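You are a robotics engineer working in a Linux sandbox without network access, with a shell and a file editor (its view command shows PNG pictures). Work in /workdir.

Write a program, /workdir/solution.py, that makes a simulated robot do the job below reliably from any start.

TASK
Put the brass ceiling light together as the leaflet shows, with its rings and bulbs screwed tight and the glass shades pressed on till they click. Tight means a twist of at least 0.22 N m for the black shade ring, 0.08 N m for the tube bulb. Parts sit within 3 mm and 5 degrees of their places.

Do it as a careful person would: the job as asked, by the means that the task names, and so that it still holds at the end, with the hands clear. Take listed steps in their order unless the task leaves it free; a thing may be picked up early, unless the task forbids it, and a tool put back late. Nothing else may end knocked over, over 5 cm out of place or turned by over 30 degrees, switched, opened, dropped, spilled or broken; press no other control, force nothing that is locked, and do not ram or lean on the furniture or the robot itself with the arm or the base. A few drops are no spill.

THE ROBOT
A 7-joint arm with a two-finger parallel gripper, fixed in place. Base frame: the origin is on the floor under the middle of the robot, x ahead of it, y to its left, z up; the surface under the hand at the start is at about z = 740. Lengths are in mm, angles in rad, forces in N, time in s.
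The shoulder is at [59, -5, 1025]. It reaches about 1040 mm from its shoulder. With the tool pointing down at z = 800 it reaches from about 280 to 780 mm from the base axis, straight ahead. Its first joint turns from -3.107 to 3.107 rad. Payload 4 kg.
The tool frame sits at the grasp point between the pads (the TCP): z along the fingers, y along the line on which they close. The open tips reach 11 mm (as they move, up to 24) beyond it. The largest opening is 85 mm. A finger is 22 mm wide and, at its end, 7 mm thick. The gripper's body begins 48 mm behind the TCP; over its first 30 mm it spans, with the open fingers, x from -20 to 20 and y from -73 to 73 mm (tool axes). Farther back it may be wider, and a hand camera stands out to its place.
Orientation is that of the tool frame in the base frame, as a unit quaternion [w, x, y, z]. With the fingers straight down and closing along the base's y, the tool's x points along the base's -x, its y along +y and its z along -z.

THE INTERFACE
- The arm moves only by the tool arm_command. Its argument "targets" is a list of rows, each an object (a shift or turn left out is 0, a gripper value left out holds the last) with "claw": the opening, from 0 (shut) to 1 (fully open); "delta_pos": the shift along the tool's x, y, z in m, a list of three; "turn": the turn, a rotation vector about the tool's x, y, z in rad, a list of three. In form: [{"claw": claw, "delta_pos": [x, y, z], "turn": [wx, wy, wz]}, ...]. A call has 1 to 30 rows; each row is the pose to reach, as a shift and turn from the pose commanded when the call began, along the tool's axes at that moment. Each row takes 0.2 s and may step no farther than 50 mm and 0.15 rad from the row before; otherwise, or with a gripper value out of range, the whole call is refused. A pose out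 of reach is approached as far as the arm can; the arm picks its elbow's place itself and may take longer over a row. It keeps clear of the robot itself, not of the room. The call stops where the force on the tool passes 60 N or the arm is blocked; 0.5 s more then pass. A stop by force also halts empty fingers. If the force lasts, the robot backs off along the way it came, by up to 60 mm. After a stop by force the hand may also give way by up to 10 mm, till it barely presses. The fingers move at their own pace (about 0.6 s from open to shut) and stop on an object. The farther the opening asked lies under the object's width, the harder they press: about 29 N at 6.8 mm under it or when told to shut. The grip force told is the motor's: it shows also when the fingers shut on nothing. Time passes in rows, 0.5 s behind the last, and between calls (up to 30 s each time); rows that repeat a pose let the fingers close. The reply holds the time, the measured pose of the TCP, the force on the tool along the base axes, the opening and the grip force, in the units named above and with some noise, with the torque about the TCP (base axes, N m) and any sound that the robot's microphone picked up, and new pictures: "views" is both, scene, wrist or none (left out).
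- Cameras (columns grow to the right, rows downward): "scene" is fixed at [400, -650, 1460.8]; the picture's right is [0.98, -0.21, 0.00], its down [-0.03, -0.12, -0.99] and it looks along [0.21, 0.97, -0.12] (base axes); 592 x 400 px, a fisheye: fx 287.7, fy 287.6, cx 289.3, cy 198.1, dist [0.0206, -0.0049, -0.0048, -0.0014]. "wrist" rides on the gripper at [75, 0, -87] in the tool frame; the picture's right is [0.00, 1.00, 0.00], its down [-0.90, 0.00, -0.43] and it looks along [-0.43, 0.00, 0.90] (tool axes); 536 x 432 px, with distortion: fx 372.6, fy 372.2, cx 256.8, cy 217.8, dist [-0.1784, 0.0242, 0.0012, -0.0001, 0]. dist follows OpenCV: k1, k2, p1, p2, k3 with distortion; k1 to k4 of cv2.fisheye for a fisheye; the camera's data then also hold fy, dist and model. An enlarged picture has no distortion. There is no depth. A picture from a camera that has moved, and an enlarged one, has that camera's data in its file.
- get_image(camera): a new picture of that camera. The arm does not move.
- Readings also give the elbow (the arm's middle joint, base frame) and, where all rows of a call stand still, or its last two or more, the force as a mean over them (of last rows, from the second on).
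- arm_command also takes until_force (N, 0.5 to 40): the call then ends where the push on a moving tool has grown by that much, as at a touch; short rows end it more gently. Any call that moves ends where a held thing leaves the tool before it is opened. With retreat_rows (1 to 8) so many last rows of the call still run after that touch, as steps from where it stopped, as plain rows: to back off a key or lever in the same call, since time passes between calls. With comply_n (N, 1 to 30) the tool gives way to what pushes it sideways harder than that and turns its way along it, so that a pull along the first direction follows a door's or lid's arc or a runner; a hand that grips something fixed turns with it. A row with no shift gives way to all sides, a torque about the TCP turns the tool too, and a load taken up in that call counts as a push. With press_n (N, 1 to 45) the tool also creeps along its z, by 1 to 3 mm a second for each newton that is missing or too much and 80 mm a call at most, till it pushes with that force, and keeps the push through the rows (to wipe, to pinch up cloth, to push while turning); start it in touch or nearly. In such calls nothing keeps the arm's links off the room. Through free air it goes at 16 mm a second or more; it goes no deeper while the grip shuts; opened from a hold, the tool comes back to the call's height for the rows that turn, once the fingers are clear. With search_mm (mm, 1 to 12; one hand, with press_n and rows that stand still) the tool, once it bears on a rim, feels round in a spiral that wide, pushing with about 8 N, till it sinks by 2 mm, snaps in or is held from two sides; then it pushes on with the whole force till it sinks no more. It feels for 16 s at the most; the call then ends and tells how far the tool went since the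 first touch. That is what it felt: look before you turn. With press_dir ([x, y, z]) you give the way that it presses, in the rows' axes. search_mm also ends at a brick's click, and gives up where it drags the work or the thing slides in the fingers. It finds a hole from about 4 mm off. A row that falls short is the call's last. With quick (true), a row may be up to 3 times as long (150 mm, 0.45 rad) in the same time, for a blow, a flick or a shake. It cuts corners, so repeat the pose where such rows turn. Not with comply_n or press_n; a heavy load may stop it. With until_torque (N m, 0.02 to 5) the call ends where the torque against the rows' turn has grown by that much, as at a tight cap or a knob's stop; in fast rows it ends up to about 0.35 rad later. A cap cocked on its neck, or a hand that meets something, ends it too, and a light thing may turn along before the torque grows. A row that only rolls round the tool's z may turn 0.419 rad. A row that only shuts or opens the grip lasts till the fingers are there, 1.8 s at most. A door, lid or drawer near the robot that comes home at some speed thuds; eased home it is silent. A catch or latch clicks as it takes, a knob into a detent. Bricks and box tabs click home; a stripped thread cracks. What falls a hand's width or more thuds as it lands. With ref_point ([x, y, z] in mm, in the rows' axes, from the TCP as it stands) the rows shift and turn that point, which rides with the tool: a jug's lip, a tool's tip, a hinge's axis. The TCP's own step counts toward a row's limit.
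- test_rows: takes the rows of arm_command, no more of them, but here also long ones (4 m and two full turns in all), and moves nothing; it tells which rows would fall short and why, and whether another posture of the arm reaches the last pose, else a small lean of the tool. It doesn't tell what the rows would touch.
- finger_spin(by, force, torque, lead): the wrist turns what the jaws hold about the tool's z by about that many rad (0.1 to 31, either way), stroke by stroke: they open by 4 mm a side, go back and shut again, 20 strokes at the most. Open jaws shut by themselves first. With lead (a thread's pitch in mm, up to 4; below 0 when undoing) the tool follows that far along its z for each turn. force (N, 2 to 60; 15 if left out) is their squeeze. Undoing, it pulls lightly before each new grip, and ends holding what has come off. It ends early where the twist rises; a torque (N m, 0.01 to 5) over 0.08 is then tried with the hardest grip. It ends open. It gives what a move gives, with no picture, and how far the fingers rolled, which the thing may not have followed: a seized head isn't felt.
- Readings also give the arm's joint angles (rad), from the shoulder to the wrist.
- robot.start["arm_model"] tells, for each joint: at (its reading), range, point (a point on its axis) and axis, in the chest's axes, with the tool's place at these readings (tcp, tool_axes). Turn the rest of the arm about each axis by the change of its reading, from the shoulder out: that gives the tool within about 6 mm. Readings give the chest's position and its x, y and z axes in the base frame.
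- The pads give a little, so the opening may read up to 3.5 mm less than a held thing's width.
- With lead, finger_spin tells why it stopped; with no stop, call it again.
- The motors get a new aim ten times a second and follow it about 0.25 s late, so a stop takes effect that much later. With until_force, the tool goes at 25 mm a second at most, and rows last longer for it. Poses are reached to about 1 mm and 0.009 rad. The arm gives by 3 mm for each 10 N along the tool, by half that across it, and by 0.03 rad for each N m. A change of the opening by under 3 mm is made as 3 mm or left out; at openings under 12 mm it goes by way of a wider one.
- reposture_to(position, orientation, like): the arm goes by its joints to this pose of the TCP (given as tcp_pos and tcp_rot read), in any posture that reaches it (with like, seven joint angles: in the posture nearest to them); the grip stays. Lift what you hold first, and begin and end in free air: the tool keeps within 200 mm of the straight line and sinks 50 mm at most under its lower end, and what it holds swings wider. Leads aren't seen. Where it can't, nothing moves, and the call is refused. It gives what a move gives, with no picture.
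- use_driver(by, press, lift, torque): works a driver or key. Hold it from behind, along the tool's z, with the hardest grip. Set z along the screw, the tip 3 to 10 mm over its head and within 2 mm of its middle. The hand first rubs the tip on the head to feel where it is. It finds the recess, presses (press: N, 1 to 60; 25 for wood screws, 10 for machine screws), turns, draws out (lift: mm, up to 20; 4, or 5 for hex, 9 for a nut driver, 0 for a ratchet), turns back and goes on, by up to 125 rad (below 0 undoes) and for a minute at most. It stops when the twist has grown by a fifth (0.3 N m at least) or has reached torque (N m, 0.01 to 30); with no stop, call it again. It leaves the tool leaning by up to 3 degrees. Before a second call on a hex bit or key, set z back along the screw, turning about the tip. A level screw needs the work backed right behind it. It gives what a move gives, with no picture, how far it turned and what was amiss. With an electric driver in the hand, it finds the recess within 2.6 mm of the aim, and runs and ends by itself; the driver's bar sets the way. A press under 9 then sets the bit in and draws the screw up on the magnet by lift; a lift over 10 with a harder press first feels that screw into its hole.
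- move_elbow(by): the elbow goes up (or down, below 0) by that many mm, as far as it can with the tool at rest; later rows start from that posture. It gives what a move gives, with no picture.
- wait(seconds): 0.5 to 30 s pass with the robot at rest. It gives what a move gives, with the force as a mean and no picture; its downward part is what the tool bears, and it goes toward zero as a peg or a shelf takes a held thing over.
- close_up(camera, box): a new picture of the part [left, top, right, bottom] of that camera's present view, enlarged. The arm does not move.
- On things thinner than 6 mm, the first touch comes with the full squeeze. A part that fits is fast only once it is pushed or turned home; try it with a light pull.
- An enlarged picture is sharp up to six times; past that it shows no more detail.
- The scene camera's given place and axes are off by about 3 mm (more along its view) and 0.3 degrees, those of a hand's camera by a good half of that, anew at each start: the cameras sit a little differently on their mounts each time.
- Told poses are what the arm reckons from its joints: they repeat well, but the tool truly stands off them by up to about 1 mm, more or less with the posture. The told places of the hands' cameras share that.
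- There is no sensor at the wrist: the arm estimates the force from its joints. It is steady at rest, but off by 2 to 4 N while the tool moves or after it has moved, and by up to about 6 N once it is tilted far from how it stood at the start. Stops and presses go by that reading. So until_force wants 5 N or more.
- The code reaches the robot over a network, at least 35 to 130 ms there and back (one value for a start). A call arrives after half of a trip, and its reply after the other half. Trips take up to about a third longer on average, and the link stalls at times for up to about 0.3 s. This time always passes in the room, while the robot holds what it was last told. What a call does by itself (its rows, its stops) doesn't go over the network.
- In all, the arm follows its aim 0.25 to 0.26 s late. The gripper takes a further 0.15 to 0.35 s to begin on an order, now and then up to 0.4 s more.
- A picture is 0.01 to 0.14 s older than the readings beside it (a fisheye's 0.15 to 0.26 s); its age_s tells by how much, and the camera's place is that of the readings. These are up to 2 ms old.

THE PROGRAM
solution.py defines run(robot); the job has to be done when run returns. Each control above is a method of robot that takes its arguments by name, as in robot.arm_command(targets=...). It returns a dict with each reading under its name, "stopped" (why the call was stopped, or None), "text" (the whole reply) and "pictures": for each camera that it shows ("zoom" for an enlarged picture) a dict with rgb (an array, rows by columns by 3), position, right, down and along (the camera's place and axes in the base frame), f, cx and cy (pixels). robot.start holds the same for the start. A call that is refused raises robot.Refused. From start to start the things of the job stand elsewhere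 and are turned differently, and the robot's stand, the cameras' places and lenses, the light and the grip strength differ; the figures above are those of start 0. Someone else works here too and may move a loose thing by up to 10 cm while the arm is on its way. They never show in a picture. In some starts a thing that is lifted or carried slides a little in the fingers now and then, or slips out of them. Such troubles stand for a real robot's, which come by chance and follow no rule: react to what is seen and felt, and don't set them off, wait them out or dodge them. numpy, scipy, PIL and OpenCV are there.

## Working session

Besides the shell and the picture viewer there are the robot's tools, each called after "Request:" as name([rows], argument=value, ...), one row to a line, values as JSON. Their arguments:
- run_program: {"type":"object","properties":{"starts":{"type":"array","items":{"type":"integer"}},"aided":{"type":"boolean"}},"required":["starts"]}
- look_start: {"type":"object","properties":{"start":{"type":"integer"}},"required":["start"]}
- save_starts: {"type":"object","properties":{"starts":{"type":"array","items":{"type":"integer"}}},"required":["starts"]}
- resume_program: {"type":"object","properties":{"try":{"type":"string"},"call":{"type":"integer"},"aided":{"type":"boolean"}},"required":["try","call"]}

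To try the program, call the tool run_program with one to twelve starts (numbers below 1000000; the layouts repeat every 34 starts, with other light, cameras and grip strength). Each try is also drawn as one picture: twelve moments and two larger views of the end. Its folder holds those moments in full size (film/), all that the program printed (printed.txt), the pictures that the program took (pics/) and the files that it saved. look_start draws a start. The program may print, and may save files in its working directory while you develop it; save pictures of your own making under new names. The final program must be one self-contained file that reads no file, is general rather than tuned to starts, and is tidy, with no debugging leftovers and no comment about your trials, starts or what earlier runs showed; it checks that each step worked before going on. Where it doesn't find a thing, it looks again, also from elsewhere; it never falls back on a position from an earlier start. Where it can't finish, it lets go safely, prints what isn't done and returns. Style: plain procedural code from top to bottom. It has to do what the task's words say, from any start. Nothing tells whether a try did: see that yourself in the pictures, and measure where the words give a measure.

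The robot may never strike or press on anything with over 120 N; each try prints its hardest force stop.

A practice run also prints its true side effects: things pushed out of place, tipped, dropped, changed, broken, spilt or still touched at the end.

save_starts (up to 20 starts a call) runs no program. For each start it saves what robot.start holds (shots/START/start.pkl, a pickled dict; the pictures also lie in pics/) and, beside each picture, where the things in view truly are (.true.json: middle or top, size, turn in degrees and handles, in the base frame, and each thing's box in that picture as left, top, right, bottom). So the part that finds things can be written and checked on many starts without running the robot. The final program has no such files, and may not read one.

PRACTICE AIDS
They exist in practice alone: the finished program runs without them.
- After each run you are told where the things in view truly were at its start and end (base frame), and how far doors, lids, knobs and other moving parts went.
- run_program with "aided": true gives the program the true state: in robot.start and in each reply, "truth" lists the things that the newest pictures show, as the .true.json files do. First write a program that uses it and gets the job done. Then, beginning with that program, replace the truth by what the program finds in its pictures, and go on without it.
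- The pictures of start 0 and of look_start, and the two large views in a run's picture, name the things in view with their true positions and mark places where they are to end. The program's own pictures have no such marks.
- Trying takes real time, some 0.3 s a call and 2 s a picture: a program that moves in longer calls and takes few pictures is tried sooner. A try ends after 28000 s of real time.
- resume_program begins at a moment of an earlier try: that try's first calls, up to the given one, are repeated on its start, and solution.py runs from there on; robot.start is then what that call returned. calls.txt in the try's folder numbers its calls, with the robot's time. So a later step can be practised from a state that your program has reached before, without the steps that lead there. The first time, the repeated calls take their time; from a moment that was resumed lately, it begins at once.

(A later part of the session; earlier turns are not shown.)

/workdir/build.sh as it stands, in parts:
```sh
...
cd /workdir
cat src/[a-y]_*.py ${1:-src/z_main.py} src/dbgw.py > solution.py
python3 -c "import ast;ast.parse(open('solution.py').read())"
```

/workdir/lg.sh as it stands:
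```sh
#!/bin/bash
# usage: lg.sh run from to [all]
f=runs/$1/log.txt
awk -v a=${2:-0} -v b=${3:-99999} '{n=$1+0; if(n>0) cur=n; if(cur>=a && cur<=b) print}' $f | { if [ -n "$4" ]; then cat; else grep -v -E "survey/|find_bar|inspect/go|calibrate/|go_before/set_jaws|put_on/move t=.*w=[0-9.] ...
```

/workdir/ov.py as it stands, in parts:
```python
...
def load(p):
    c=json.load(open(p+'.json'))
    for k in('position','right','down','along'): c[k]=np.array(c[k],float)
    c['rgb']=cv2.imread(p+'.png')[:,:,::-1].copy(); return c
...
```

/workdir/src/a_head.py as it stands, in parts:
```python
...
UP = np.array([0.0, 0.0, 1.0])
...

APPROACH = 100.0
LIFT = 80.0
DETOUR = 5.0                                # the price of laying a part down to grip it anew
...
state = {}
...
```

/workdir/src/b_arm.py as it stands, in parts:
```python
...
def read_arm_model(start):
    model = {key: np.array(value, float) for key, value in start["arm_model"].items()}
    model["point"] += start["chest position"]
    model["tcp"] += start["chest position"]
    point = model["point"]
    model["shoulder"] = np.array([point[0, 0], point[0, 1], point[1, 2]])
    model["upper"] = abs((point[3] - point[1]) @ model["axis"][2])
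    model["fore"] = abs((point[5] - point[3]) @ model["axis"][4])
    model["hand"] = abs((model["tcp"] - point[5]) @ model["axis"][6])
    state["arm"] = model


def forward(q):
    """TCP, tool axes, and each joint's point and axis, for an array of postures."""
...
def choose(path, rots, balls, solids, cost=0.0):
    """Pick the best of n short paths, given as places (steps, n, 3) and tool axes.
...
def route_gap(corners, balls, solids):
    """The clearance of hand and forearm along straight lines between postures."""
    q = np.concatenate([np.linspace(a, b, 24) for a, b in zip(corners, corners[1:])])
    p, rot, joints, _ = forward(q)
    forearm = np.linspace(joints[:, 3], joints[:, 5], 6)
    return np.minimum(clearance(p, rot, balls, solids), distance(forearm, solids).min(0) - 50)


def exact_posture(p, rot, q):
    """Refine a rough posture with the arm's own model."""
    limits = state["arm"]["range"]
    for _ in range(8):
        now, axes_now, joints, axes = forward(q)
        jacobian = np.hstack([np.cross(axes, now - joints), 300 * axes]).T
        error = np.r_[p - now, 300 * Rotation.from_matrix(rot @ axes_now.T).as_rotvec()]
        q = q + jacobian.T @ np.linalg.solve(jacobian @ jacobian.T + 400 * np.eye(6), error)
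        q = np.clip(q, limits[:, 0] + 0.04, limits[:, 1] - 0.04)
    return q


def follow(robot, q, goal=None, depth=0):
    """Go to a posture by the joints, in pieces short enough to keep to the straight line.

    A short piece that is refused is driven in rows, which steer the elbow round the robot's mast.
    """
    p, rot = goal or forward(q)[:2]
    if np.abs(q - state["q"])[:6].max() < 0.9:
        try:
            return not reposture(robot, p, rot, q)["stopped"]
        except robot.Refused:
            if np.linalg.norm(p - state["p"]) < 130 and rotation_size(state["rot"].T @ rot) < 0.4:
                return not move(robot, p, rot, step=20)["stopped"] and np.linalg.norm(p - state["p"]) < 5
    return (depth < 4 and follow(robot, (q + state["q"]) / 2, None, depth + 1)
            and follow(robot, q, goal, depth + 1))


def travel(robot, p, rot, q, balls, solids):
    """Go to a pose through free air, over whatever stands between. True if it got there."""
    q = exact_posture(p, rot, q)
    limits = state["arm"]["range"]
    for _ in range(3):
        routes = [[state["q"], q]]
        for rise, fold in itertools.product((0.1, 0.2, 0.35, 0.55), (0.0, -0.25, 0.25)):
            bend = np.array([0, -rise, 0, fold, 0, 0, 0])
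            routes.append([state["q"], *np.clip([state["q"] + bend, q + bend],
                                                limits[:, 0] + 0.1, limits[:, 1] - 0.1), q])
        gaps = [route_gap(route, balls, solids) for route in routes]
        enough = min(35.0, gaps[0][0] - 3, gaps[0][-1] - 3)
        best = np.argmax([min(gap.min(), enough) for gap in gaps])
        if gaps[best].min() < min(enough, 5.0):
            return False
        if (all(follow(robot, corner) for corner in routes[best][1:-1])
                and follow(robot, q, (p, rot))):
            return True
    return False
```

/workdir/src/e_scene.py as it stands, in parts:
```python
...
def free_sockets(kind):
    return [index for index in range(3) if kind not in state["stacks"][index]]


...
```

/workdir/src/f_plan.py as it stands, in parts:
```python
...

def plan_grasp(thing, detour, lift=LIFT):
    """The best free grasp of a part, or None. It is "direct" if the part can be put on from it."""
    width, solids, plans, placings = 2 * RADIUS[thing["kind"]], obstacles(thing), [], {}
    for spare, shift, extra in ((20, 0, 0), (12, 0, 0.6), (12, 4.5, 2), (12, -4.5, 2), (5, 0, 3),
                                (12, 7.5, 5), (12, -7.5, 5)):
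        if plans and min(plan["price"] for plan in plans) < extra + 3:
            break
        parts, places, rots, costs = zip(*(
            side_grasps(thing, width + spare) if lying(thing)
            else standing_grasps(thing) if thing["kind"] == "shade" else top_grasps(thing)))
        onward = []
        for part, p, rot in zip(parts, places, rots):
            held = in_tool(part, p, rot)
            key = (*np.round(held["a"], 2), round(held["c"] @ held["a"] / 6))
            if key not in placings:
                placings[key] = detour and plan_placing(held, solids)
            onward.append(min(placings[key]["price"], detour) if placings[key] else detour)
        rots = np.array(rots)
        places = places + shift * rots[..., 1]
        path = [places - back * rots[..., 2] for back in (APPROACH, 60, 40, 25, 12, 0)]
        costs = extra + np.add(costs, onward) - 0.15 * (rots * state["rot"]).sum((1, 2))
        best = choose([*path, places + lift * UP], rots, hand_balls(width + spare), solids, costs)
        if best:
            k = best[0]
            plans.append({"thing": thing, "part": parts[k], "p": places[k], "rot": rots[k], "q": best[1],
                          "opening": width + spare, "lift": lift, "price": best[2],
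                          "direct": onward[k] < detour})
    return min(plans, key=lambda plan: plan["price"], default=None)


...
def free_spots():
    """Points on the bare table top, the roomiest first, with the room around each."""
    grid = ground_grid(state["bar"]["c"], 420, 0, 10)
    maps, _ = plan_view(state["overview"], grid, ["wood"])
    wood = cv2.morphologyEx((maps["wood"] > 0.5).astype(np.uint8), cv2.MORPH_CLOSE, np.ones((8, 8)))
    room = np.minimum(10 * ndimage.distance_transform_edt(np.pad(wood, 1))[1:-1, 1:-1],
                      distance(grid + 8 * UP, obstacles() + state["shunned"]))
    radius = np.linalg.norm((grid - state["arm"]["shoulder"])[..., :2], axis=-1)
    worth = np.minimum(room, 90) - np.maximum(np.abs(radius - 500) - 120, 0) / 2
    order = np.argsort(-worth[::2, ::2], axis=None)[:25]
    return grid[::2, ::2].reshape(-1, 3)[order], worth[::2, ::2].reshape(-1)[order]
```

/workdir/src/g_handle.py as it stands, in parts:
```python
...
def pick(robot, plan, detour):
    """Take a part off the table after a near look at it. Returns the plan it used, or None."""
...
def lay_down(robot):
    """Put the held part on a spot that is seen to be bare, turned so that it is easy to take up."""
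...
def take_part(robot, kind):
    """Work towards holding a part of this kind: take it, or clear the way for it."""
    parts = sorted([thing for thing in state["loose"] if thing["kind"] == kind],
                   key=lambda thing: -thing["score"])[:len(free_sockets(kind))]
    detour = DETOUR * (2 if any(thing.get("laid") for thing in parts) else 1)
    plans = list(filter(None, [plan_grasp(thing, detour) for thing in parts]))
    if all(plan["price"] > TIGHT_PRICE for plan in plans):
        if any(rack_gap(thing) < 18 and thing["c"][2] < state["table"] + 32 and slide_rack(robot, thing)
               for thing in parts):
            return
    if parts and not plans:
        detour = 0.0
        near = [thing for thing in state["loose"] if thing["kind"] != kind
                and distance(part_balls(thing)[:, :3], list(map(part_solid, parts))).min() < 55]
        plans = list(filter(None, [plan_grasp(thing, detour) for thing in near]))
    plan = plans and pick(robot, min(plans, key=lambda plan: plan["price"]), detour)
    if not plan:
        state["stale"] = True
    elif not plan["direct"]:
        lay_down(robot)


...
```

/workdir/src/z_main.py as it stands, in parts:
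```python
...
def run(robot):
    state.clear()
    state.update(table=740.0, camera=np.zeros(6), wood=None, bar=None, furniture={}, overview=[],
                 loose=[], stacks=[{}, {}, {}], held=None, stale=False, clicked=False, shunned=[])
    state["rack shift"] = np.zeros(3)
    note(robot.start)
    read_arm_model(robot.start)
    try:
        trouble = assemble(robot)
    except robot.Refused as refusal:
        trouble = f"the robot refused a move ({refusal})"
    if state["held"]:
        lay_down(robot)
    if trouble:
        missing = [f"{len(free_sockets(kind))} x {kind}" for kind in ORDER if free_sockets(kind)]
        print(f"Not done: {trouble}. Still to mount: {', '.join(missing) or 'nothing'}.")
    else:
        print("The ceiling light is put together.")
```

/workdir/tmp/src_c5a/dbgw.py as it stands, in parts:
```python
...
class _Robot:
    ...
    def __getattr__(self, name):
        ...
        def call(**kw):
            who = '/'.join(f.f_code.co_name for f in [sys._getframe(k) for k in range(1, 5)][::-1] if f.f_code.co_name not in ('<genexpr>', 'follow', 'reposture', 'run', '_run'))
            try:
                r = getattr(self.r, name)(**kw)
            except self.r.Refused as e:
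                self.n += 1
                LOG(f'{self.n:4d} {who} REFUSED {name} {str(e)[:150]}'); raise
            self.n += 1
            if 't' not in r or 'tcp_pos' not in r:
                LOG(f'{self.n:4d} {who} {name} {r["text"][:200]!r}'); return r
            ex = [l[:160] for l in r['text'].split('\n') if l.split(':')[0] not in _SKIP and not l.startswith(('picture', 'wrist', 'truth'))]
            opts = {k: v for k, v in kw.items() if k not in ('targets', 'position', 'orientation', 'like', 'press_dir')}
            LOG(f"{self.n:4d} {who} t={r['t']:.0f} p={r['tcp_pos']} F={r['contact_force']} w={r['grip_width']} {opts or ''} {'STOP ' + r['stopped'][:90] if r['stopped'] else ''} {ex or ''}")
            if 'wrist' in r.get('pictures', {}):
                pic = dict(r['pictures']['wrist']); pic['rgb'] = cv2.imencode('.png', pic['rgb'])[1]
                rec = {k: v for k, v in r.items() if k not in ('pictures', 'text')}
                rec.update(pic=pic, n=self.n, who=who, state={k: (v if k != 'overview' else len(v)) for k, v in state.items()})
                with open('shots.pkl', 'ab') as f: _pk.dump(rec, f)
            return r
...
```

View /workdir/tmp/mast.png

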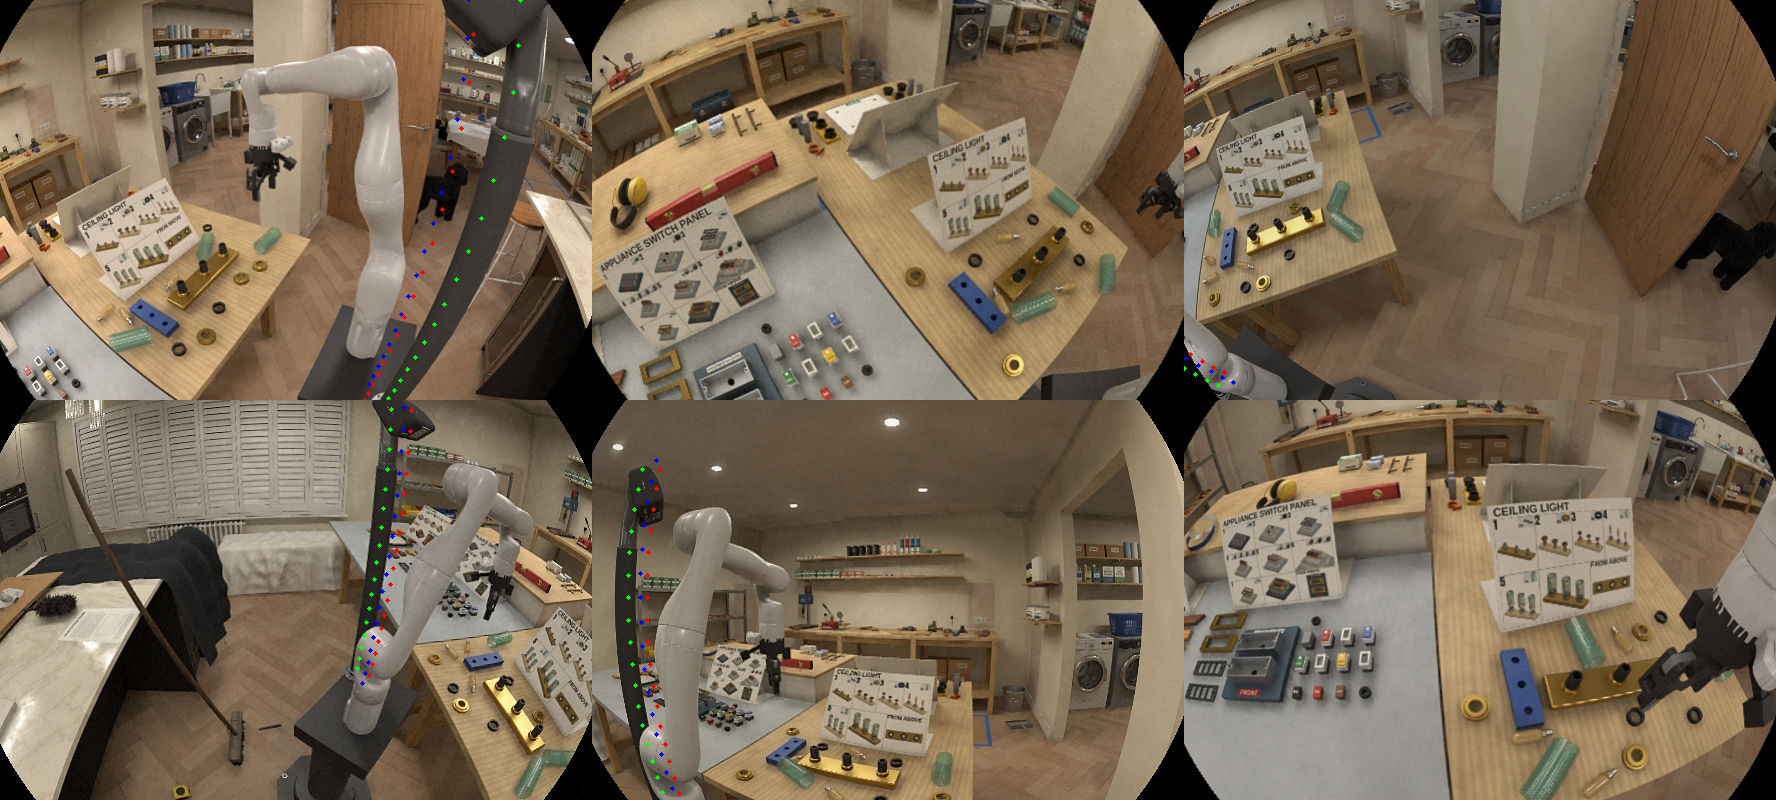

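```bash
cd /workdir && sed -n '9,16p' runs/029_start269/calls.txt | cut -c1-330; python3 - <<'E'
import pickle,numpy as np
np.set_printoptions(precision=2,suppress=True,linewidth=200)
for r in ('029_start269','027_start65'):
  f=open(f'runs/{r}/shots.pkl','rb')
  while True:
    try: s=pickle.load(f)
    except EOFError: break
    if s['joint angles'][0]>1.2 and s['n']<300: print(r,s['n'],s['tcp_pos'],np.array(s['joint angles']),s['elbow'],np.hypot(s['elbow'][0]+55,s['elbow'][1]-185).round())
E
```

```text
9 17.7 s reposture_to
10 18.5 s arm_command
11 20.1 s reposture_to
12 22.0 s arm_command
13 22.8 s arm_command
14 24.2 s reposture_to
15 25.7 s arm_command
16 26.5 s arm_command
029_start269 4 [192.7, 496.2, 1170.3] [ 1.3   0.23 -0.02  1.26  0.01  1.3  -0.01] [91.1, 89.0, 1434.9] 175.0
029_start269 15 [26.6, 441.6, 1109.8] [ 1.33  0.21 -0.4   1.45  0.09  1.33 -0.08] [86.0, 80.0, 1437.1] 176.0
029_start269 20 [-56.4, 555.8, 1102.0] [ 1.61  0.37 -0.26  1.29  0.12  1.14 -0.09] [60.1, 152.0, 1417.0] 120.0
029_start269 22 [192.5, 525.0, 1100.7] [ 1.3   0.3  -0.03  1.39  0.01  1.11 -0.01] [98.0, 118.2, 1427.1] 167.0
029_start269 32 [47.3, 676.0, 1081.2] [ 1.57  0.52 -0.03  1.18  0.02  0.92 -0.01] [64.9, 210.1, 1388.9] 122.0
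029_start269 59 [8.0, 350.2, 1069.7] [ 1.62 -0.01 -0.09  1.81  0.    1.17  0.  ] [66.1, -6.2, 1446.0] 226.0
029_start269 100 [27.9, 441.1, 1109.8] [ 1.32  0.2  -0.4   1.46  0.09  1.32 -0.08] [86.0, 78.0, 1438.0] 177.0
029_start269 105 [-55.0, 555.3, 1100.6] [ 1.6   0.37 -0.26  1.3   0.12  1.13 -0.08] [60.0, 152.1, 1417.1] 120.0
029_start269 107 [194.1, 524.3, 1100.1] [ 1.28  0.3  -0.04  1.38  0.01  1.11 -0.01] [100.1, 118.0, 1427.0] 169.0
029_start269 117 [50.0, 675.5, 1081.1] [ 1.57  0.52 -0.02  1.18  0.02  0.91 -0.01] [64.8, 209.1, 1389.9] 122.0
029_start269 126 [-13.5, 397.2, 860.7] [ 1.67  0.47 -0.11  1.92  0.08  0.75 -0.33] [45.9, 191.1, 1399.9] 101.0
029_start269 183 [27.7, 441.3, 1109.4] [ 1.33  0.2  -0.4   1.46  0.09  1.32 -0.08] [85.0, 78.0, 1436.9] 176.0
029_start269 188 [-55.3, 555.6, 1101.2] [ 1.61  0.38 -0.26  1.29  0.12  1.14 -0.09] [59.9, 152.9, 1416.9] 119.0
029_start269 190 [193.6, 524.1, 1100.6] [ 1.29  0.3  -0.04  1.39  0.01  1.11 -0.  ] [99.1, 116.9, 1427.3] 168.0
029_start269 200 [49.5, 676.0, 1080.3] [ 1.57  0.52 -0.02  1.18  0.01  0.92 -0.  ] [65.1, 209.8, 1390.0] 123.0
029_start269 208 [-8.3, 395.0, 860.8] [ 1.69  0.47 -0.07  1.93  0.05  0.75 -0.31] [43.0, 187.9, 1401.0] 98.0
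029_start269 261 [161.4, 412.3, 1109.0] [ 1.3   0.14 -0.03  1.52  0.    1.31 -0.  ] [81.1, 53.8, 1442.2] 189.0
029_start269 267 [-11.5, 442.3, 1108.8] [ 1.35  0.23 -0.5   1.44  0.14  1.33 -0.12] [87.0, 88.9, 1435.1] 171.0
029_start269 273 [-183.5, 402.4, 1109.3] [ 1.4   0.44 -1.13  1.36  0.46  1.42 -0.38] [98.2, 171.0, 1408.1] 154.0
027_start65 4 [112.7, 520.8, 1170.4] [ 1.49  0.25  0.04  1.23 -0.02  1.32  0.01] [73.1, 104.9, 1432.1] 151.0
027_start65 12 [29.4, 441.3, 1109.3] [ 1.59  0.18 -0.06  1.47  0.01  1.32 -0.01] [64.1, 76.0, 1439.1] 161.0
027_start65 17 [-53.4, 556.6, 1101.8] [ 1.61  0.37 -0.24  1.29  0.11  1.14 -0.08] [59.0, 152.0, 1417.0] 119.0
027_start65 19 [195.4, 523.7, 1101.0] [ 1.29  0.3  -0.04  1.39  0.01  1.11 -0.01] [99.1, 117.0, 1427.1] 168.0
027_start65 29 [51.3, 675.5, 1081.1] [ 1.57  0.52 -0.03  1.18  0.02  0.92 -0.01] [66.2, 208.9, 1389.9] 124.0
027_start65 77 [225.2, 520.1, 929.0] [ 1.29  0.45  0.04  1.74 -0.02  0.59 -2.1 ] [116.0, 175.0, 1403.0] 171.0
027_start65 152 [230.0, 522.5, 943.7] [ 1.27  0.44  0.03  1.7  -0.01  0.65 -2.62] [118.0, 170.9, 1405.1] 174.0
027_start65 158 [190.7, 385.2, 864.7] [ 1.35  0.42  0.04  2.    0.16  0.64 -1.02] [103.0, 167.2, 1409.0] 159.0
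027_start65 196 [-43.6, 574.0, 862.8] [ 1.82  0.67 -0.07  1.6   0.45  0.65 -1.04] [1.0, 253.1, 1356.1] 88.0
027_start65 230 [3.9, 497.4, 861.5] [ 1.46  0.66 -0.02  1.62 -0.42  0.93 -1.24] [95.0, 255.1, 1357.0] 166.0
027_start65 255 [229.2, 483.6, 1043.9] [ 1.24  0.26  0.01  1.62 -0.01  0.91 -2.07] [100.0, 100.2, 1432.0] 177.0
027_start65 296 [-4.2, 671.5, 866.3] [ 1.7   0.8  -0.01  1.3   0.17  0.71 -0.41] [26.1, 299.9, 1316.9] 141.0
```

```bash
cd /workdir && W=150 ./lg.sh 027_start38 345 440 all; cat dev.py | head -60
```

```text
 345 go/travel t=1286 p=[336.5, 425.7, 971.2] F=[2.1, -2.8, -1.5] w=57.1 
 346 put_on/move t=1287 p=[337.5, 426.9, 971.3] F=[2.5, -3.6, -1.0] w=57.1 
 347 put_on/move t=1293 p=[336.5, 426.6, 883.6] F=[1.2, -1.8, -0.1] w=57.1 uf7 
 348 put_on/move t=1296 p=[337.0, 426.2, 855.9] F=[2.3, -1.6, 3.3] w=57.1 uf7 TOUCH r12
underside shade 49.2 (0, 0)
 349 put_on/let_go/set_jaws t=1297 p=[337.0, 426.2, 855.8] F=[2.4, -2.2, 2.9] w=75.7 
 350 put_on/let_go/move t=1298 p=[280.9, 415.3, 876.8] F=[1.9, -1.5, 0.9] w=75.7 
 351 press/reach_around/set_jaws t=1300 p=[281.2, 415.5, 876.8] F=[2.2, -1.5, 0.8] w=82.5 
 352 travel REFUSED reposture_to it found no way there; nothing moved
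 353 t=1301 p=[286.9, 394.0, 971.1] F=[3.1, -1.9, 0.1] w=82.5 
 354 REFUSED reposture_to it found no way there; nothing moved
 355 move t=1303 p=[293.5, 351.2, 1047.9] F=[1.9, -0.5, 1.9] w=82.5 
 356 t=1306 p=[312.2, 242.5, 1026.7] F=[2.0, -2.9, 1.1] w=82.5 
 357 t=1309 p=[281.5, 338.5, 1120.4] F=[0.9, 0.0, 0.1] w=82.5 
 358 go/travel t=1311 p=[339.8, 427.1, 952.5] F=[3.0, 1.0, 1.1] w=82.5 
 359 press/reach_around/move t=1314 p=[340.4, 426.9, 887.8] F=[3.5, 0.8, 1.7] w=82.5 uf8 
 360 press/set_jaws t=1316 p=[340.3, 426.9, 888.2] F=[1.6, 1.0, 1.7] w=57.6 
 361 press t=1318 p=[341.0, 427.8, 888.2] F=[0.8, -0.3, 13.8] w=57.6 {'press_n': 15} 
 362 press t=1320 p=[341.5, 428.6, 881.7] F=[0.3, -2.2, 21.7] w=57.6 {'press_n': 25} 
 363 press t=1322 p=[341.5, 428.9, 878.4] F=[-0.7, -6.7, 35.4] w=57.6 {'press_n': 35} 
 364 press t=1325 p=[341.6, 429.0, 878.3] F=[-2.7, -8.0, 45.2] w=57.6 {'press_n': 45} 
 365 press t=1327 p=[341.6, 429.1, 878.2] F=[-2.4, -7.4, 44.4] w=57.6 {'press_n': 45} 
 366 press t=1329 p=[341.3, 428.0, 878.3] F=[2.7, 3.5, 2.2] w=57.6 {'press_n': 2} 
 367 press/set_jaws t=1330 p=[339.5, 426.7, 876.4] F=[3.0, 0.1, 1.6] w=85.2 
 368 press/move t=1332 p=[340.1, 427.4, 953.5] F=[2.1, 0.8, 0.0] w=85.2 
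 369 go/travel t=1337 p=[306.1, 346.3, 1084.5] F=[2.6, 1.4, 1.8] w=85.2 
 370 measure_seat/inspect/look t=1338 p=[306.1, 346.4, 1084.4] F=[2.7, 1.5, 1.9] w=85.2 
seat shade 45.1 0.58 0.55
 371 go/travel t=1342 p=[401.3, 317.3, 1057.5] F=[2.7, 1.4, 2.4] w=85.2 
 372 check_bar/inspect/look t=1343 p=[401.2, 317.3, 1057.4] F=[2.7, 1.5, 2.3] w=85.2 
 373 lift/grip/go_before/set_jaws t=1346 p=[401.2, 317.3, 1057.4] F=[2.6, 1.4, 2.3] w=78.4 
 374 travel t=1347 p=[435.6, 345.7, 1264.0] F=[3.1, -0.6, 1.2] w=78.4 
 375 t=1350 p=[365.7, 610.9, 1153.9] F=[3.7, -1.3, 1.1] w=78.4 
 376 t=1353 p=[288.0, 710.6, 1009.8] F=[3.4, 1.2, 1.7] w=78.4 
 377 t=1356 p=[252.3, 635.4, 874.7] F=[3.5, -0.5, 2.1] w=78.4 
 378 REFUSED reposture_to it found no way there; nothing moved
 379 t=1357 p=[240.9, 556.7, 859.6] F=[3.9, -1.6, 2.6] w=78.4 
 380 REFUSED reposture_to it found no way there; nothing moved
 381 move t=1359 p=[215.6, 481.7, 894.5] F=[2.5, -0.8, 1.3] w=78.4 
 382 go/travel REFUSED reposture_to it found no way there; nothing moved
 383 travel REFUSED reposture_to it found no way there; nothing moved
 384 travel/move t=1360 p=[232.3, 432.4, 857.9] F=[2.5, -1.9, 0.8] w=78.4 
 385 travel REFUSED reposture_to it found no way there; nothing moved
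 386 travel/move t=1362 p=[250.7, 381.7, 836.3] F=[3.1, -2.9, 2.2] w=78.4 
 387 take_off/lift/grip/move t=1366 p=[340.7, 426.9, 836.4] F=[2.6, -1.8, 2.4] w=78.4 uf8 
 388 take_off/lift/grip/set_jaws t=1368 p=[340.5, 426.9, 836.4] F=[3.1, -1.6, 2.7] w=56.8 
 389 take_off/lift/move t=1374 p=[340.5, 426.5, 952.9] F=[0.7, -1.1, -1.0] w=56.8 uf12 
 390 travel REFUSED reposture_to it found no way there; nothing moved
 391 t=1376 p=[337.5, 470.2, 1084.4] F=[2.8, -0.3, -2.0] w=56.4 
 392 REFUSED reposture_to it found no way there; nothing moved
 393 t=1377 p=[338.4, 474.3, 1158.5] F=[2.3, -2.2, -2.1] w=56.4 
 394 t=1378 p=[340.6, 463.6, 1235.3] F=[2.8, -2.4, -2.8] w=56.4 
 395 t=1381 p=[487.8, 420.9, 1050.6] F=[3.1, -1.8, -0.1] w=56.4 
 396 t=1384 p=[516.4, 391.8, 972.8] F=[3.4, -0.4, 0.2] w=56.4 
 397 REFUSED reposture_to it found no way there; nothing moved
 398 t=1386 p=[518.0, 384.9, 995.0] F=[2.5, -1.2, -0.1] w=56.4 
 399 t=1388 p=[523.5, 369.1, 1059.1] F=[0.8, 0.0, -0.6] w=56.4 
 400 t=1391 p=[511.5, 258.0, 1258.1] F=[3.4, 0.2, -0.4] w=56.4 
 401 go/travel t=1393 p=[497.2, 260.2, 976.5] F=[3.7, 1.2, 0.2] w=56.4 
 402 put_on/move t=1394 p=[497.7, 259.3, 976.8] F=[2.4, 1.0, -1.6] w=56.4 
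 403 put_on/move t=1400 p=[497.1, 260.0, 888.8] F=[2.3, 1.5, 1.3] w=56.4 uf7 
 404 put_on/move t=1403 p=[497.2, 260.2, 862.8] F=[3.2, 0.1, 0.3] w=56.4 uf7 TOUCH r12
underside shade 50.6 (0, 0)
 405 put_on/let_go/set_jaws t=1404 p=[497.1, 260.2, 862.8] F=[3.0, -0.2, 0.4] w=74.8 
 406 put_on/let_go/move t=1406 p=[486.1, 200.6, 862.9] F=[2.9, 0.3, 3.3] w=74.8 
 407 press/reach_around/set_jaws t=1407 p=[486.2, 200.4, 863.0] F=[2.7, 0.4, 3.5] w=81.9 
 408 travel t=1408 p=[510.3, 194.5, 939.2] F=[1.6, 1.8, 1.7] w=81.9 
 409 t=1411 p=[392.5, 251.1, 930.8] F=[2.3, 2.0, -0.5] w=81.9 
 410 t=1414 p=[500.7, 261.4, 1055.9] F=[3.4, 1.5, 0.9] w=81.9 
 411 go/travel t=1415 p=[497.0, 259.3, 953.2] F=[3.0, -0.5, 0.7] w=81.9 
 412 press/reach_around/move t=1418 p=[497.7, 259.2, 887.6] F=[2.1, -0.5, 1.8] w=81.9 uf8 
 413 press/set_jaws t=1420 p=[497.6, 259.3, 887.9] F=[2.0, -1.0, 1.9] w=57.1 
 414 press t=1423 p=[498.3, 260.0, 887.4] F=[0.0, -1.4, 15.0] w=57.1 {'press_n': 15} 
 415 press t=1425 p=[498.6, 261.0, 881.6] F=[-0.8, -0.3, 19.9] w=57.1 {'press_n': 25} ['mean force: [-1.34, -0.44, 21.1]', 'heard: snap']
 416 press t=1427 p=[498.1, 260.8, 881.6] F=[4.6, 2.8, 1.0] w=57.1 {'press_n': 2} 
 417 press/set_jaws t=1428 p=[497.0, 259.1, 880.4] F=[3.0, 0.1, 0.4] w=85.2 
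 418 press/move t=1430 p=[498.3, 259.6, 953.1] F=[1.6, 0.4, -0.8] w=85.2 
 419 go/travel t=1435 p=[415.5, 228.5, 1084.6] F=[3.3, -0.1, 1.2] w=85.2 
 420 measure_seat/inspect/look t=1436 p=[415.4, 228.6, 1084.6] F=[3.2, -0.1, 1.3] w=85.2 
seat shade 46.9 0.56 0.64
 421 go/travel t=1440 p=[392.7, 327.0, 1057.7] F=[3.0, -0.6, 1.9] w=85.2 
 422 check_bar/inspect/look t=1441 p=[392.7, 326.9, 1057.6] F=[3.1, -0.6, 1.8] w=85.2 
 423 pick/go_before/set_jaws t=1443 p=[392.7, 326.9, 1057.6] F=[3.2, -0.6, 1.8] w=78.4 
 424 go/travel t=1448 p=[602.2, 50.7, 866.3] F=[2.7, 1.4, 0.2] w=78.4 
 425 pick/look t=1449 p=[602.3, 50.8, 866.7] F=[2.6, 1.3, 0.3] w=78.4 
 426 lift/grip/go_before/set_jaws t=1450 p=[602.3, 50.8, 866.6] F=[2.7, 1.3, 0.3] w=78.4 
 427 go/travel t=1451 p=[603.0, 49.7, 866.5] F=[2.9, 1.1, 1.0] w=78.4 
 428 pick/lift/grip/move t=1456 p=[592.7, 83.6, 771.7] F=[2.5, -0.1, 2.0] w=78.4 uf8 
 429 pick/lift/grip/set_jaws t=1458 p=[592.9, 83.5, 771.8] F=[2.5, 0.7, 2.1] w=57.1 
 430 pick/lift/move t=1462 p=[592.7, 83.1, 852.2] F=[3.2, 1.4, 0.1] w=54.7 uf12 
 431 travel t=1463 p=[505.0, 85.8, 895.1] F=[2.4, 2.5, -0.4] w=54.7 
 432 t=1465 p=[394.3, 95.3, 870.8] F=[2.1, -0.4, -1.4] w=53.6 
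 433 t=1467 p=[380.3, 92.1, 898.7] F=[2.2, -1.3, -2.8] w=53.6 
 434 t=1469 p=[401.1, 174.9, 954.0] F=[3.1, -4.2, -1.6] w=53.6 
 435 t=1472 p=[338.9, 333.8, 1005.8] F=[3.0, -3.8, -0.3] w=53.6 
 436 go/travel t=1473 p=[337.7, 426.1, 971.1] F=[3.6, -2.3, 0.9] w=53.6 
 437 put_on/move t=1474 p=[336.6, 426.5, 972.0] F=[2.6, -2.7, -0.4] w=53.6 
 438 put_on/move t=1476 p=[337.4, 425.8, 951.4] F=[2.9, -2.7, -1.2] w=53.6 uf7 TOUCH r10
underside shade 144.7 (0, 0)
 439 put_on/move t=1477 p=[337.6, 426.2, 955.9] F=[3.9, -1.0, -0.8] w=53.6 
 440 put_on/move t=1478 p=[340.2, 426.9, 955.1] F=[4.0, -2.7, -0.7] w=53.6 
import json,pickle,sys,glob,re,time
sys.path.insert(0,'tmp')
src=''.join(open(f).read() for f in sorted(glob.glob('src/[a-z]_*.py')))
LOG=lambda *a:None
exec(compile(src,'all_src','exec'))
np.set_printoptions(precision=2,suppress=True,linewidth=160)
def init(start):
    state['held']=None; note(start); read_arm_model(start); state.update(table=740.,camera=np.zeros(6),wood=None)
def shot(s):
    d=pickle.load(open(f'shots/{s}/start.pkl','rb')); init(d); v=make_view(d); v['rgb']=d['pictures']['wrist']['rgb']; return v
MR=np.array([[0,-.9029,-.4299],[1,0,0],[0,-.4299,.9029]])
def pic(path,width=85):
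    c=json.load(open(path+'.json'))
    for k in('position','right','down','along'): c[k]=np.array(c[k],float)
    c['rgb']=cv2.imread(path+'.png')[:,:,::-1].copy()
    A=np.stack([c['right'],c['down'],c['along']],1); state['rot']=Rotation.from_matrix(A@MR.T).as_matrix(); state['p']=c['position']-state['rot']@[75.8,0,-87]; state['width']=width
    v=make_view({'pictures':{'wrist':c}}); v['rgb']=c['rgb']; return v
def overlay(v,things,sc=1,covers=(),mask=None,dim=True):
    im=v['rgb'][:,:,::-1].copy()
    if dim: im[(v['open'] if mask is None else mask)<.5,2]+=40
    im=cv2.resize(im,None,fx=sc,fy=sc,interpolation=cv2.INTER_CUBIC)
    for t in things:
        P,_=visible_edges(v,t if isinstance(t,list) else [t],covers,mask)
        if len(P):
            for u,w in (project(v,P)+.5)*sc-.5: cv2.circle(im,(round(u),round(w)),0 if sc<2 else 1,(255,0,255),-1)
    return im
def tile(ims,cols,out='tmp/a.png'):
    ims=list(ims)
    while len(ims)%cols: ims.append(ims[0]*0)
    cv2.imwrite(out,np.vstack([np.hstack(ims[i:i+cols]) for i in range(0,len(ims),cols)]))
def records(run):
    out=[]
    with open(f'runs/{run}/shots.pkl','rb') as f:
        while True:
            try: out.append(pickle.load(f))
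            except EOFError: return out
def rview(rec,keep=False):
    if not keep: state.clear(); state.update(rec['state'])
    note({**rec,'text':''}); pic=dict(rec['pic']); pic['rgb']=cv2.imdecode(pic['rgb'],1)
    v=make_view({'pictures':{'wrist':pic}}); v['rgb']=pic['rgb']; v['truth']=rec.get('truth',[]); v['n']=rec['n']; v['who']=rec['who']; return v
NAMES={'brass shade gallery':'gallery','black shade ring':'ring','tube bulb':'bulb','green glass shade':'shade','brass light bar':'bar','bulb rack':'rack','ceiling light leaflet':'leaflet'}
def truths(views):
    T={}
    for v in views:
        for t in v['truth']: T[(t['name'],tuple(t['centre']))]={**t,'kind':NAMES.get(t['name'],t['name']),'c':np.array(t['centre'],float)}
    return list(T.values())
```

```bash
cd /workdir && cp -r src tmp/src_c6a && python3 - <<'E'
import re
def sub(f,a,b):
    s=open(f).read(); assert s.count(a)==1,(f,a,s.count(a)); open(f,'w').write(s.replace(a,b))
sub('src/b_arm.py','''    model["tcp"] += start["chest position"]
''','''    model["tcp"] += start["chest position"]
    model["range"][0, 1] = MAST_SIDE
''')
sub('src/a_head.py','''
APPROACH = 100.0''','''MAST_SIDE = 1.55                            # the first joint's limit towards the robot's own mast

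APPROACH = 100.0''')
sub('src/b_arm.py','''def follow(robot, q, goal=None, depth=0):
    """Go to a posture by the joints, in pieces short enough to keep to the straight line.

    A short piece that is refused is driven in rows, which steer the elbow round the robot's mast.
    """
    p, rot = goal or forward(q)[:2]
''','''def follow(robot, q, is_clear, goal=None, depth=0):
    """Go to a posture by the joints, in pieces short enough to keep to the straight line.

    A short piece that is refused is driven in rows, in which the arm steers its elbow itself.
    """
    if not is_clear(q):
        return False
    p, rot = goal or forward(q)[:2]
''')
sub('src/b_arm.py','''    return (depth < 4 and follow(robot, (q + state["q"]) / 2, None, depth + 1)
            and follow(robot, q, goal, depth + 1))''','''    return (depth < 4 and follow(robot, (q + state["q"]) / 2, is_clear, None, depth + 1)
            and follow(robot, q, is_clear, goal, depth + 1))''')
sub('src/b_arm.py','''    limits = state["arm"]["range"]
    for _ in range(3):
        routes''','''    limits = state["arm"]["range"]

    def is_clear(posture):
        return route_gap([state["q"], posture], balls, solids).min() > min(room / 2, room - 4)

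    for _ in range(3):
        routes''')
sub('src/b_arm.py','''        if gaps[best].min() < min(enough, 5.0):
            return False
        if (all(follow(robot, corner) for corner in routes[best][1:-1])
                and follow(robot, q, (p, rot))):''','''        room = min(gaps[best].min(), enough)
        if room < min(enough, 5.0):
            return False
        if (all(follow(robot, corner, is_clear) for corner in routes[best][1:-1])
                and follow(robot, q, is_clear, (p, rot))):''')
sub('src/f_plan.py','''def plan_grasp(thing, detour, lift=LIFT):''','''def failed_grasps(thing):
    """The tool axes with which taking a part from this place has gone wrong before."""
    return [rot for centre, rot in state["failed"] if np.linalg.norm(centre - thing["c"]) < 25]


def plan_grasp(thing, detour, lift=LIFT):''')
sub('src/f_plan.py','''        best = choose([*path, places + lift * UP]''','''        costs += sum(0.5 + 3 * ((rots * rot).sum((1, 2)) > 2.2) for rot in failed_grasps(thing))
        best = choose([*path, places + lift * UP]''')
sub('src/f_plan.py','''    radius = np.linalg.norm((grid - state["arm"]["shoulder"])[..., :2], axis=-1)
    worth = np.minimum(room, 90) - np.maximum(np.abs(radius - 500) - 120, 0) / 2
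''','''    x, y, _ = np.moveaxis(grid - state["arm"]["shoulder"], -1, 0)
    worth = np.minimum(room, 90) - np.maximum(np.abs(np.hypot(x, y) - 500) - 120, 0) / 2
    worth -= 100 * np.maximum(np.arctan2(y, x) - MAST_SIDE + 0.4, 0)
''')
sub('src/g_handle.py','''                   key=lambda thing: -thing["score"])[:len(free_sockets(kind))]''','''                   key=lambda thing: len(failed_grasps(thing)) / 2 - thing["score"])[:len(free_sockets(kind))]''')
sub('src/g_handle.py','''    plan = plans and pick(robot, min(plans, key=lambda plan: plan["price"]), detour)
    if not plan:
        state["stale"] = True
    elif not plan["direct"]:
        lay_down(robot)''','''    best = min(plans, key=lambda plan: plan["price"], default=None)
    used = best and pick(robot, best, detour)
    if not used:
        state["stale"] = True
        state["failed"] += [(best["thing"]["c"], best["rot"])] if best else []
    elif not used["direct"]:
        lay_down(robot)''')
sub('src/z_main.py','''held=None, stale=False, clicked=False, shunned=[])''','''held=None, stale=False, clicked=False,
                 shunned=[], failed=[])''')
sub('src/dbgw.py','''{str(e)[:150]}'); raise''','''{str(e)[:20]} {np.array(kw.get("position",0))} {np.array(kw.get("like",0))} from {state["q"]}'); raise''')
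E
./build.sh && (python3 tmp/mock.py 0 31 65 2>&1 | tail -8 & python3 tmp/mock.py 0 4 28 2>&1 | tail -8; wait)
```

```text
The ceiling light is put together.
4 on 12 fast 9 calls 366 surveys 1 64 s
The ceiling light is put together.
28 on 12 fast 9 calls 409 surveys 1 71 s
The ceiling light is put together.
31 on 12 fast 9 calls 533 surveys 4 162 s
The ceiling light is put together.
65 on 12 fast 9 calls 575 surveys 4 141 s
```

```bash
cd /workdir && grep -n -B3 "survey/set_jaws" tmp/m31/log.txt | cut -c1-170; grep -E "lay_down/let_go/set_jaws|lift/grip/set_jaws" tmp/m31/log.txt | cut -c1-150
```

```text
1-   1 assemble/move t=2 p=[433.0, 305.4, 1100.0] F=[0, 0, 0] w=85.0   ['']
2:   2 assemble/survey/set_jaws t=4 p=[433.0, 305.4, 1100.0] F=[0, 0, 0] w=85.0   ['']
--
263-seat bulb 58.8 0.54 0.89
264- 248 go/travel t=496 p=[332.7, 505.9, 1049.7] F=[0, 0, 0] w=49.0   ['']
265- 249 fasten/check_bar/inspect/look t=498 p=[332.7, 505.9, 1049.7] F=[0, 0, 0] w=49.0 {'views': 'wrist'}  ['']
266: 250 assemble/mount_three/survey/set_jaws t=500 p=[332.7, 505.9, 1049.7] F=[0, 0, 0] w=85.0   ['']
--
290- 274 travel t=548 p=[257.0, 660.9, 1064.1] F=[0, 0, 0] w=85.0   ['']
291- 275 travel t=550 p=[51.9, 675.4, 1081.6] F=[0, 0, 0] w=85.0   ['']
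292- 276 mount_three/survey/inspect/look t=552 p=[51.9, 675.4, 1081.6] F=[0, 0, 0] w=85.0 {'views': 'wrist'}  ['']
293: 277 assemble/mount_three/survey/set_jaws t=554 p=[51.9, 675.4, 1081.6] F=[0, 0, 0] w=85.0   ['']
--
318- 302 travel t=604 p=[257.0, 660.9, 1064.1] F=[0, 0, 0] w=85.0   ['']
319- 303 travel t=606 p=[51.9, 675.4, 1081.6] F=[0, 0, 0] w=85.0   ['']
320- 304 mount_three/survey/inspect/look t=608 p=[51.9, 675.4, 1081.6] F=[0, 0, 0] w=85.0 {'views': 'wrist'}  ['']
321: 305 assemble/mount_three/survey/set_jaws t=610 p=[51.9, 675.4, 1081.6] F=[0, 0, 0] w=85.0   ['']
  47 pick/lift/grip/set_jaws t=94 p=[280.2, 301.0, 762.0] F=[0, 0, 0] w=56.3   ['']
  67 pick/lift/grip/set_jaws t=134 p=[380.9, 347.6, 762.0] F=[0, 0, 0] w=56.3   ['']
  86 pick/lift/grip/set_jaws t=172 p=[601.5, 664.1, 764.5] F=[0, 0, 0] w=56.3   ['']
 109 pick/lift/grip/set_jaws t=218 p=[521.3, 324.8, 764.8] F=[0, 0, 0] w=42.0   ['']
 134 pick/lift/grip/set_jaws t=268 p=[617.1, 317.8, 764.8] F=[0, 0, 0] w=42.0   ['']
 159 pick/lift/grip/set_jaws t=318 p=[207.0, 396.1, 766.1] F=[0, 0, 0] w=42.0   ['']
 191 pick/lift/grip/set_jaws t=382 p=[389.0, 462.5, 767.5] F=[0, 0, 0] w=25.0   ['']
 222 pick/lift/grip/set_jaws t=444 p=[-61.1, 500.4, 765.9] F=[0, 0, 0] w=25.0   ['']
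 356 pick/lift/grip/set_jaws t=712 p=[-18.4, 622.6, 770.0] F=[0, 0, 0] w=25.0   ['']
 391 pick/lift/grip/set_jaws t=782 p=[297.5, 406.4, 772.7] F=[0, 0, 0] w=57.0   ['']
 431 take_off/lift/grip/set_jaws t=862 p=[364.9, 568.2, 836.8] F=[0, 0, 0] w=57.0   ['']
 467 pick/lift/grip/set_jaws t=934 p=[522.4, 469.7, 772.8] F=[0, 0, 0] w=57.0   ['']
 502 pick/lift/grip/set_jaws t=1004 p=[-1.1, 706.6, 772.7] F=[0, 0, 0] w=57.0   ['']
```

```bash
cd /workdir && sed -n 1,45p tmp/m31/log.txt | cut -c1-120; python3 - <<'E'
exec(open('dev.py').read())
os=__import__('os')
recs=[]
with open('tmp/m31/shots.pkl','rb') as f:
    while True:
        try: recs.append(pickle.load(f))
        except EOFError: break
for r in recs:
    if 'calibrate' in r['who'] or r['n'] in range(240,360) and 'pick' in r['who']:
        print(r['n'],[(t['kind'],t['c'].round(),round(t['score'],1)) for t in r['state']['loose'] if t['kind']=='bulb']); 
E
```

```text
   1 assemble/move t=2 p=[433.0, 305.4, 1100.0] F=[0, 0, 0] w=85.0   ['']
   2 assemble/survey/set_jaws t=4 p=[433.0, 305.4, 1100.0] F=[0, 0, 0] w=85.0   ['']
   3 go/travel t=6 p=[438.2, 302.6, 1170.6] F=[0, 0, 0] w=85.0   ['']
   4 survey/find_bar/inspect/look t=8 p=[438.2, 302.6, 1170.6] F=[0, 0, 0] w=85.0 {'views': 'wrist'}  ['']
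   5 go/travel t=10 p=[324.1, 493.4, 1120.9] F=[0, 0, 0] w=85.0   ['']
   6 survey/find_bar/inspect/look t=12 p=[324.1, 493.4, 1120.9] F=[0, 0, 0] w=85.0 {'views': 'wrist'}  ['']
   7 go/travel t=14 p=[390.9, 207.1, 1109.6] F=[0, 0, 0] w=85.0   ['']
   8 assemble/survey/inspect/look t=16 p=[390.9, 207.1, 1109.6] F=[0, 0, 0] w=85.0 {'views': 'wrist'}  ['']
   9 go/travel t=18 p=[240.8, 371.2, 1109.6] F=[0, 0, 0] w=85.0   ['']
  10 assemble/survey/inspect/look t=20 p=[240.8, 371.2, 1109.6] F=[0, 0, 0] w=85.0 {'views': 'wrist'}  ['']
  11 travel t=22 p=[138.8, 419.7, 1098.0] F=[0, 0, 0] w=85.0   ['']
  12 travel t=24 p=[29.2, 441.5, 1109.6] F=[0, 0, 0] w=85.0   ['']
  13 assemble/survey/inspect/look t=26 p=[29.2, 441.5, 1109.6] F=[0, 0, 0] w=85.0 {'views': 'wrist'}  ['']
  14 go/travel t=28 p=[-53.5, 556.2, 1100.9] F=[0, 0, 0] w=85.0   ['']
  15 assemble/survey/inspect/look t=30 p=[-53.5, 556.2, 1100.9] F=[0, 0, 0] w=85.0 {'views': 'wrist'}  ['']
  16 go/travel t=32 p=[211.5, 585.3, 1109.6] F=[0, 0, 0] w=85.0   ['']
  17 assemble/survey/inspect/look t=34 p=[211.5, 585.3, 1109.6] F=[0, 0, 0] w=85.0 {'views': 'wrist'}  ['']
  18 go/travel t=36 p=[446.2, 433.8, 1109.6] F=[0, 0, 0] w=85.0   ['']
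  19 assemble/survey/inspect/look t=38 p=[446.2, 433.8, 1109.6] F=[0, 0, 0] w=85.0 {'views': 'wrist'}  ['']
  20 go/travel t=40 p=[590.9, 195.2, 1109.6] F=[0, 0, 0] w=85.0   ['']
  21 assemble/survey/inspect/look t=42 p=[590.9, 195.2, 1109.6] F=[0, 0, 0] w=85.0 {'views': 'wrist'}  ['']
  22 go/travel t=44 p=[653.0, 344.9, 1100.9] F=[0, 0, 0] w=85.0   ['']
  23 assemble/survey/inspect/look t=46 p=[653.0, 344.9, 1100.9] F=[0, 0, 0] w=85.0 {'views': 'wrist'}  ['']
  24 go/travel t=48 p=[403.4, 618.7, 1100.9] F=[0, 0, 0] w=85.0   ['']
  25 assemble/survey/inspect/look t=50 p=[403.4, 618.7, 1100.9] F=[0, 0, 0] w=85.0 {'views': 'wrist'}  ['']
  26 travel t=52 p=[398.0, 608.9, 1171.1] F=[0, 0, 0] w=85.0   ['']
  27  t=54 p=[253.3, 654.5, 1131.2] F=[0, 0, 0] w=85.0   ['']
  28  t=56 p=[47.9, 667.6, 1141.8] F=[0, 0, 0] w=85.0   ['']
  29 go/travel t=58 p=[51.6, 675.5, 1081.2] F=[0, 0, 0] w=85.0   ['']
  30 assemble/survey/inspect/look t=60 p=[51.6, 675.5, 1081.2] F=[0, 0, 0] w=85.0 {'views': 'wrist'}  ['']
  31 travel t=62 p=[252.2, 630.8, 1020.8] F=[0, 0, 0] w=85.0   ['']
  32 travel t=64 p=[362.0, 567.9, 1020.8] F=[0, 0, 0] w=85.0   ['']
  33 assemble/calibrate/inspect/look t=66 p=[362.0, 567.9, 1020.8] F=[0, 0, 0] w=85.0 {'views': 'wrist'}  ['']
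  34 go/travel t=68 p=[347.4, 539.5, 1018.1] F=[0, 0, 0] w=85.0   ['']
  35 assemble/calibrate/inspect/look t=70 p=[347.4, 539.5, 1018.1] F=[0, 0, 0] w=85.0 {'views': 'wrist'}  ['']
  36 go/travel t=72 p=[350.5, 537.9, 1018.1] F=[0, 0, 0] w=85.0   ['']
  37 assemble/calibrate/inspect/look t=74 p=[350.5, 537.9, 1018.1] F=[0, 0, 0] w=85.0 {'views': 'wrist'}  ['']
  38 go/travel t=76 p=[366.1, 565.6, 1020.8] F=[0, 0, 0] w=85.0   ['']
  39 assemble/calibrate/inspect/look t=78 p=[366.1, 565.6, 1020.8] F=[0, 0, 0] w=85.0 {'views': 'wrist'}  ['']
  40 take_part/pick/go_before/set_jaws t=80 p=[366.1, 565.6, 1020.8] F=[0, 0, 0] w=78.0   ['']
  41 travel t=82 p=[355.1, 468.3, 937.8] F=[0, 0, 0] w=78.0   ['']
  42 travel t=84 p=[279.7, 302.7, 861.9] F=[0, 0, 0] w=78.0   ['']
  43 mount_three/take_part/pick/look t=86 p=[279.7, 302.7, 861.9] F=[0, 0, 0] w=78.0 {'views': 'wrist'}  ['']
  44 lift/grip/go_before/set_jaws t=88 p=[279.7, 302.7, 861.9] F=[0, 0, 0] w=78.0   ['']
  45 go/travel t=90 p=[280.1, 301.1, 861.9] F=[0, 0, 0] w=78.0   ['']
33 [('bulb', array([-49., 500., 752.]), np.float64(3.6)), ('bulb', array([387., 448., 752.]), np.float64(3.5))]
35 [('bulb', array([-49., 500., 752.]), np.float64(3.6)), ('bulb', array([387., 448., 752.]), np.float64(3.5))]
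37 [('bulb', array([-49., 500., 752.]), np.float64(3.6)), ('bulb', array([387., 448., 752.]), np.float64(3.5))]
39 [('bulb', array([-49., 500., 752.]), np.float64(3.6)), ('bulb', array([387., 448., 752.]), np.float64(3.5))]
352 [('bulb', array([-21., 622., 753.]), np.float64(3.4)), ('bulb', array([456., 622., 753.]), np.float64(2.5))]
```

```bash
cd /workdir; df -h . | tail -1
```

```text
/dev/vda        252G   15G   67G  19% /
```

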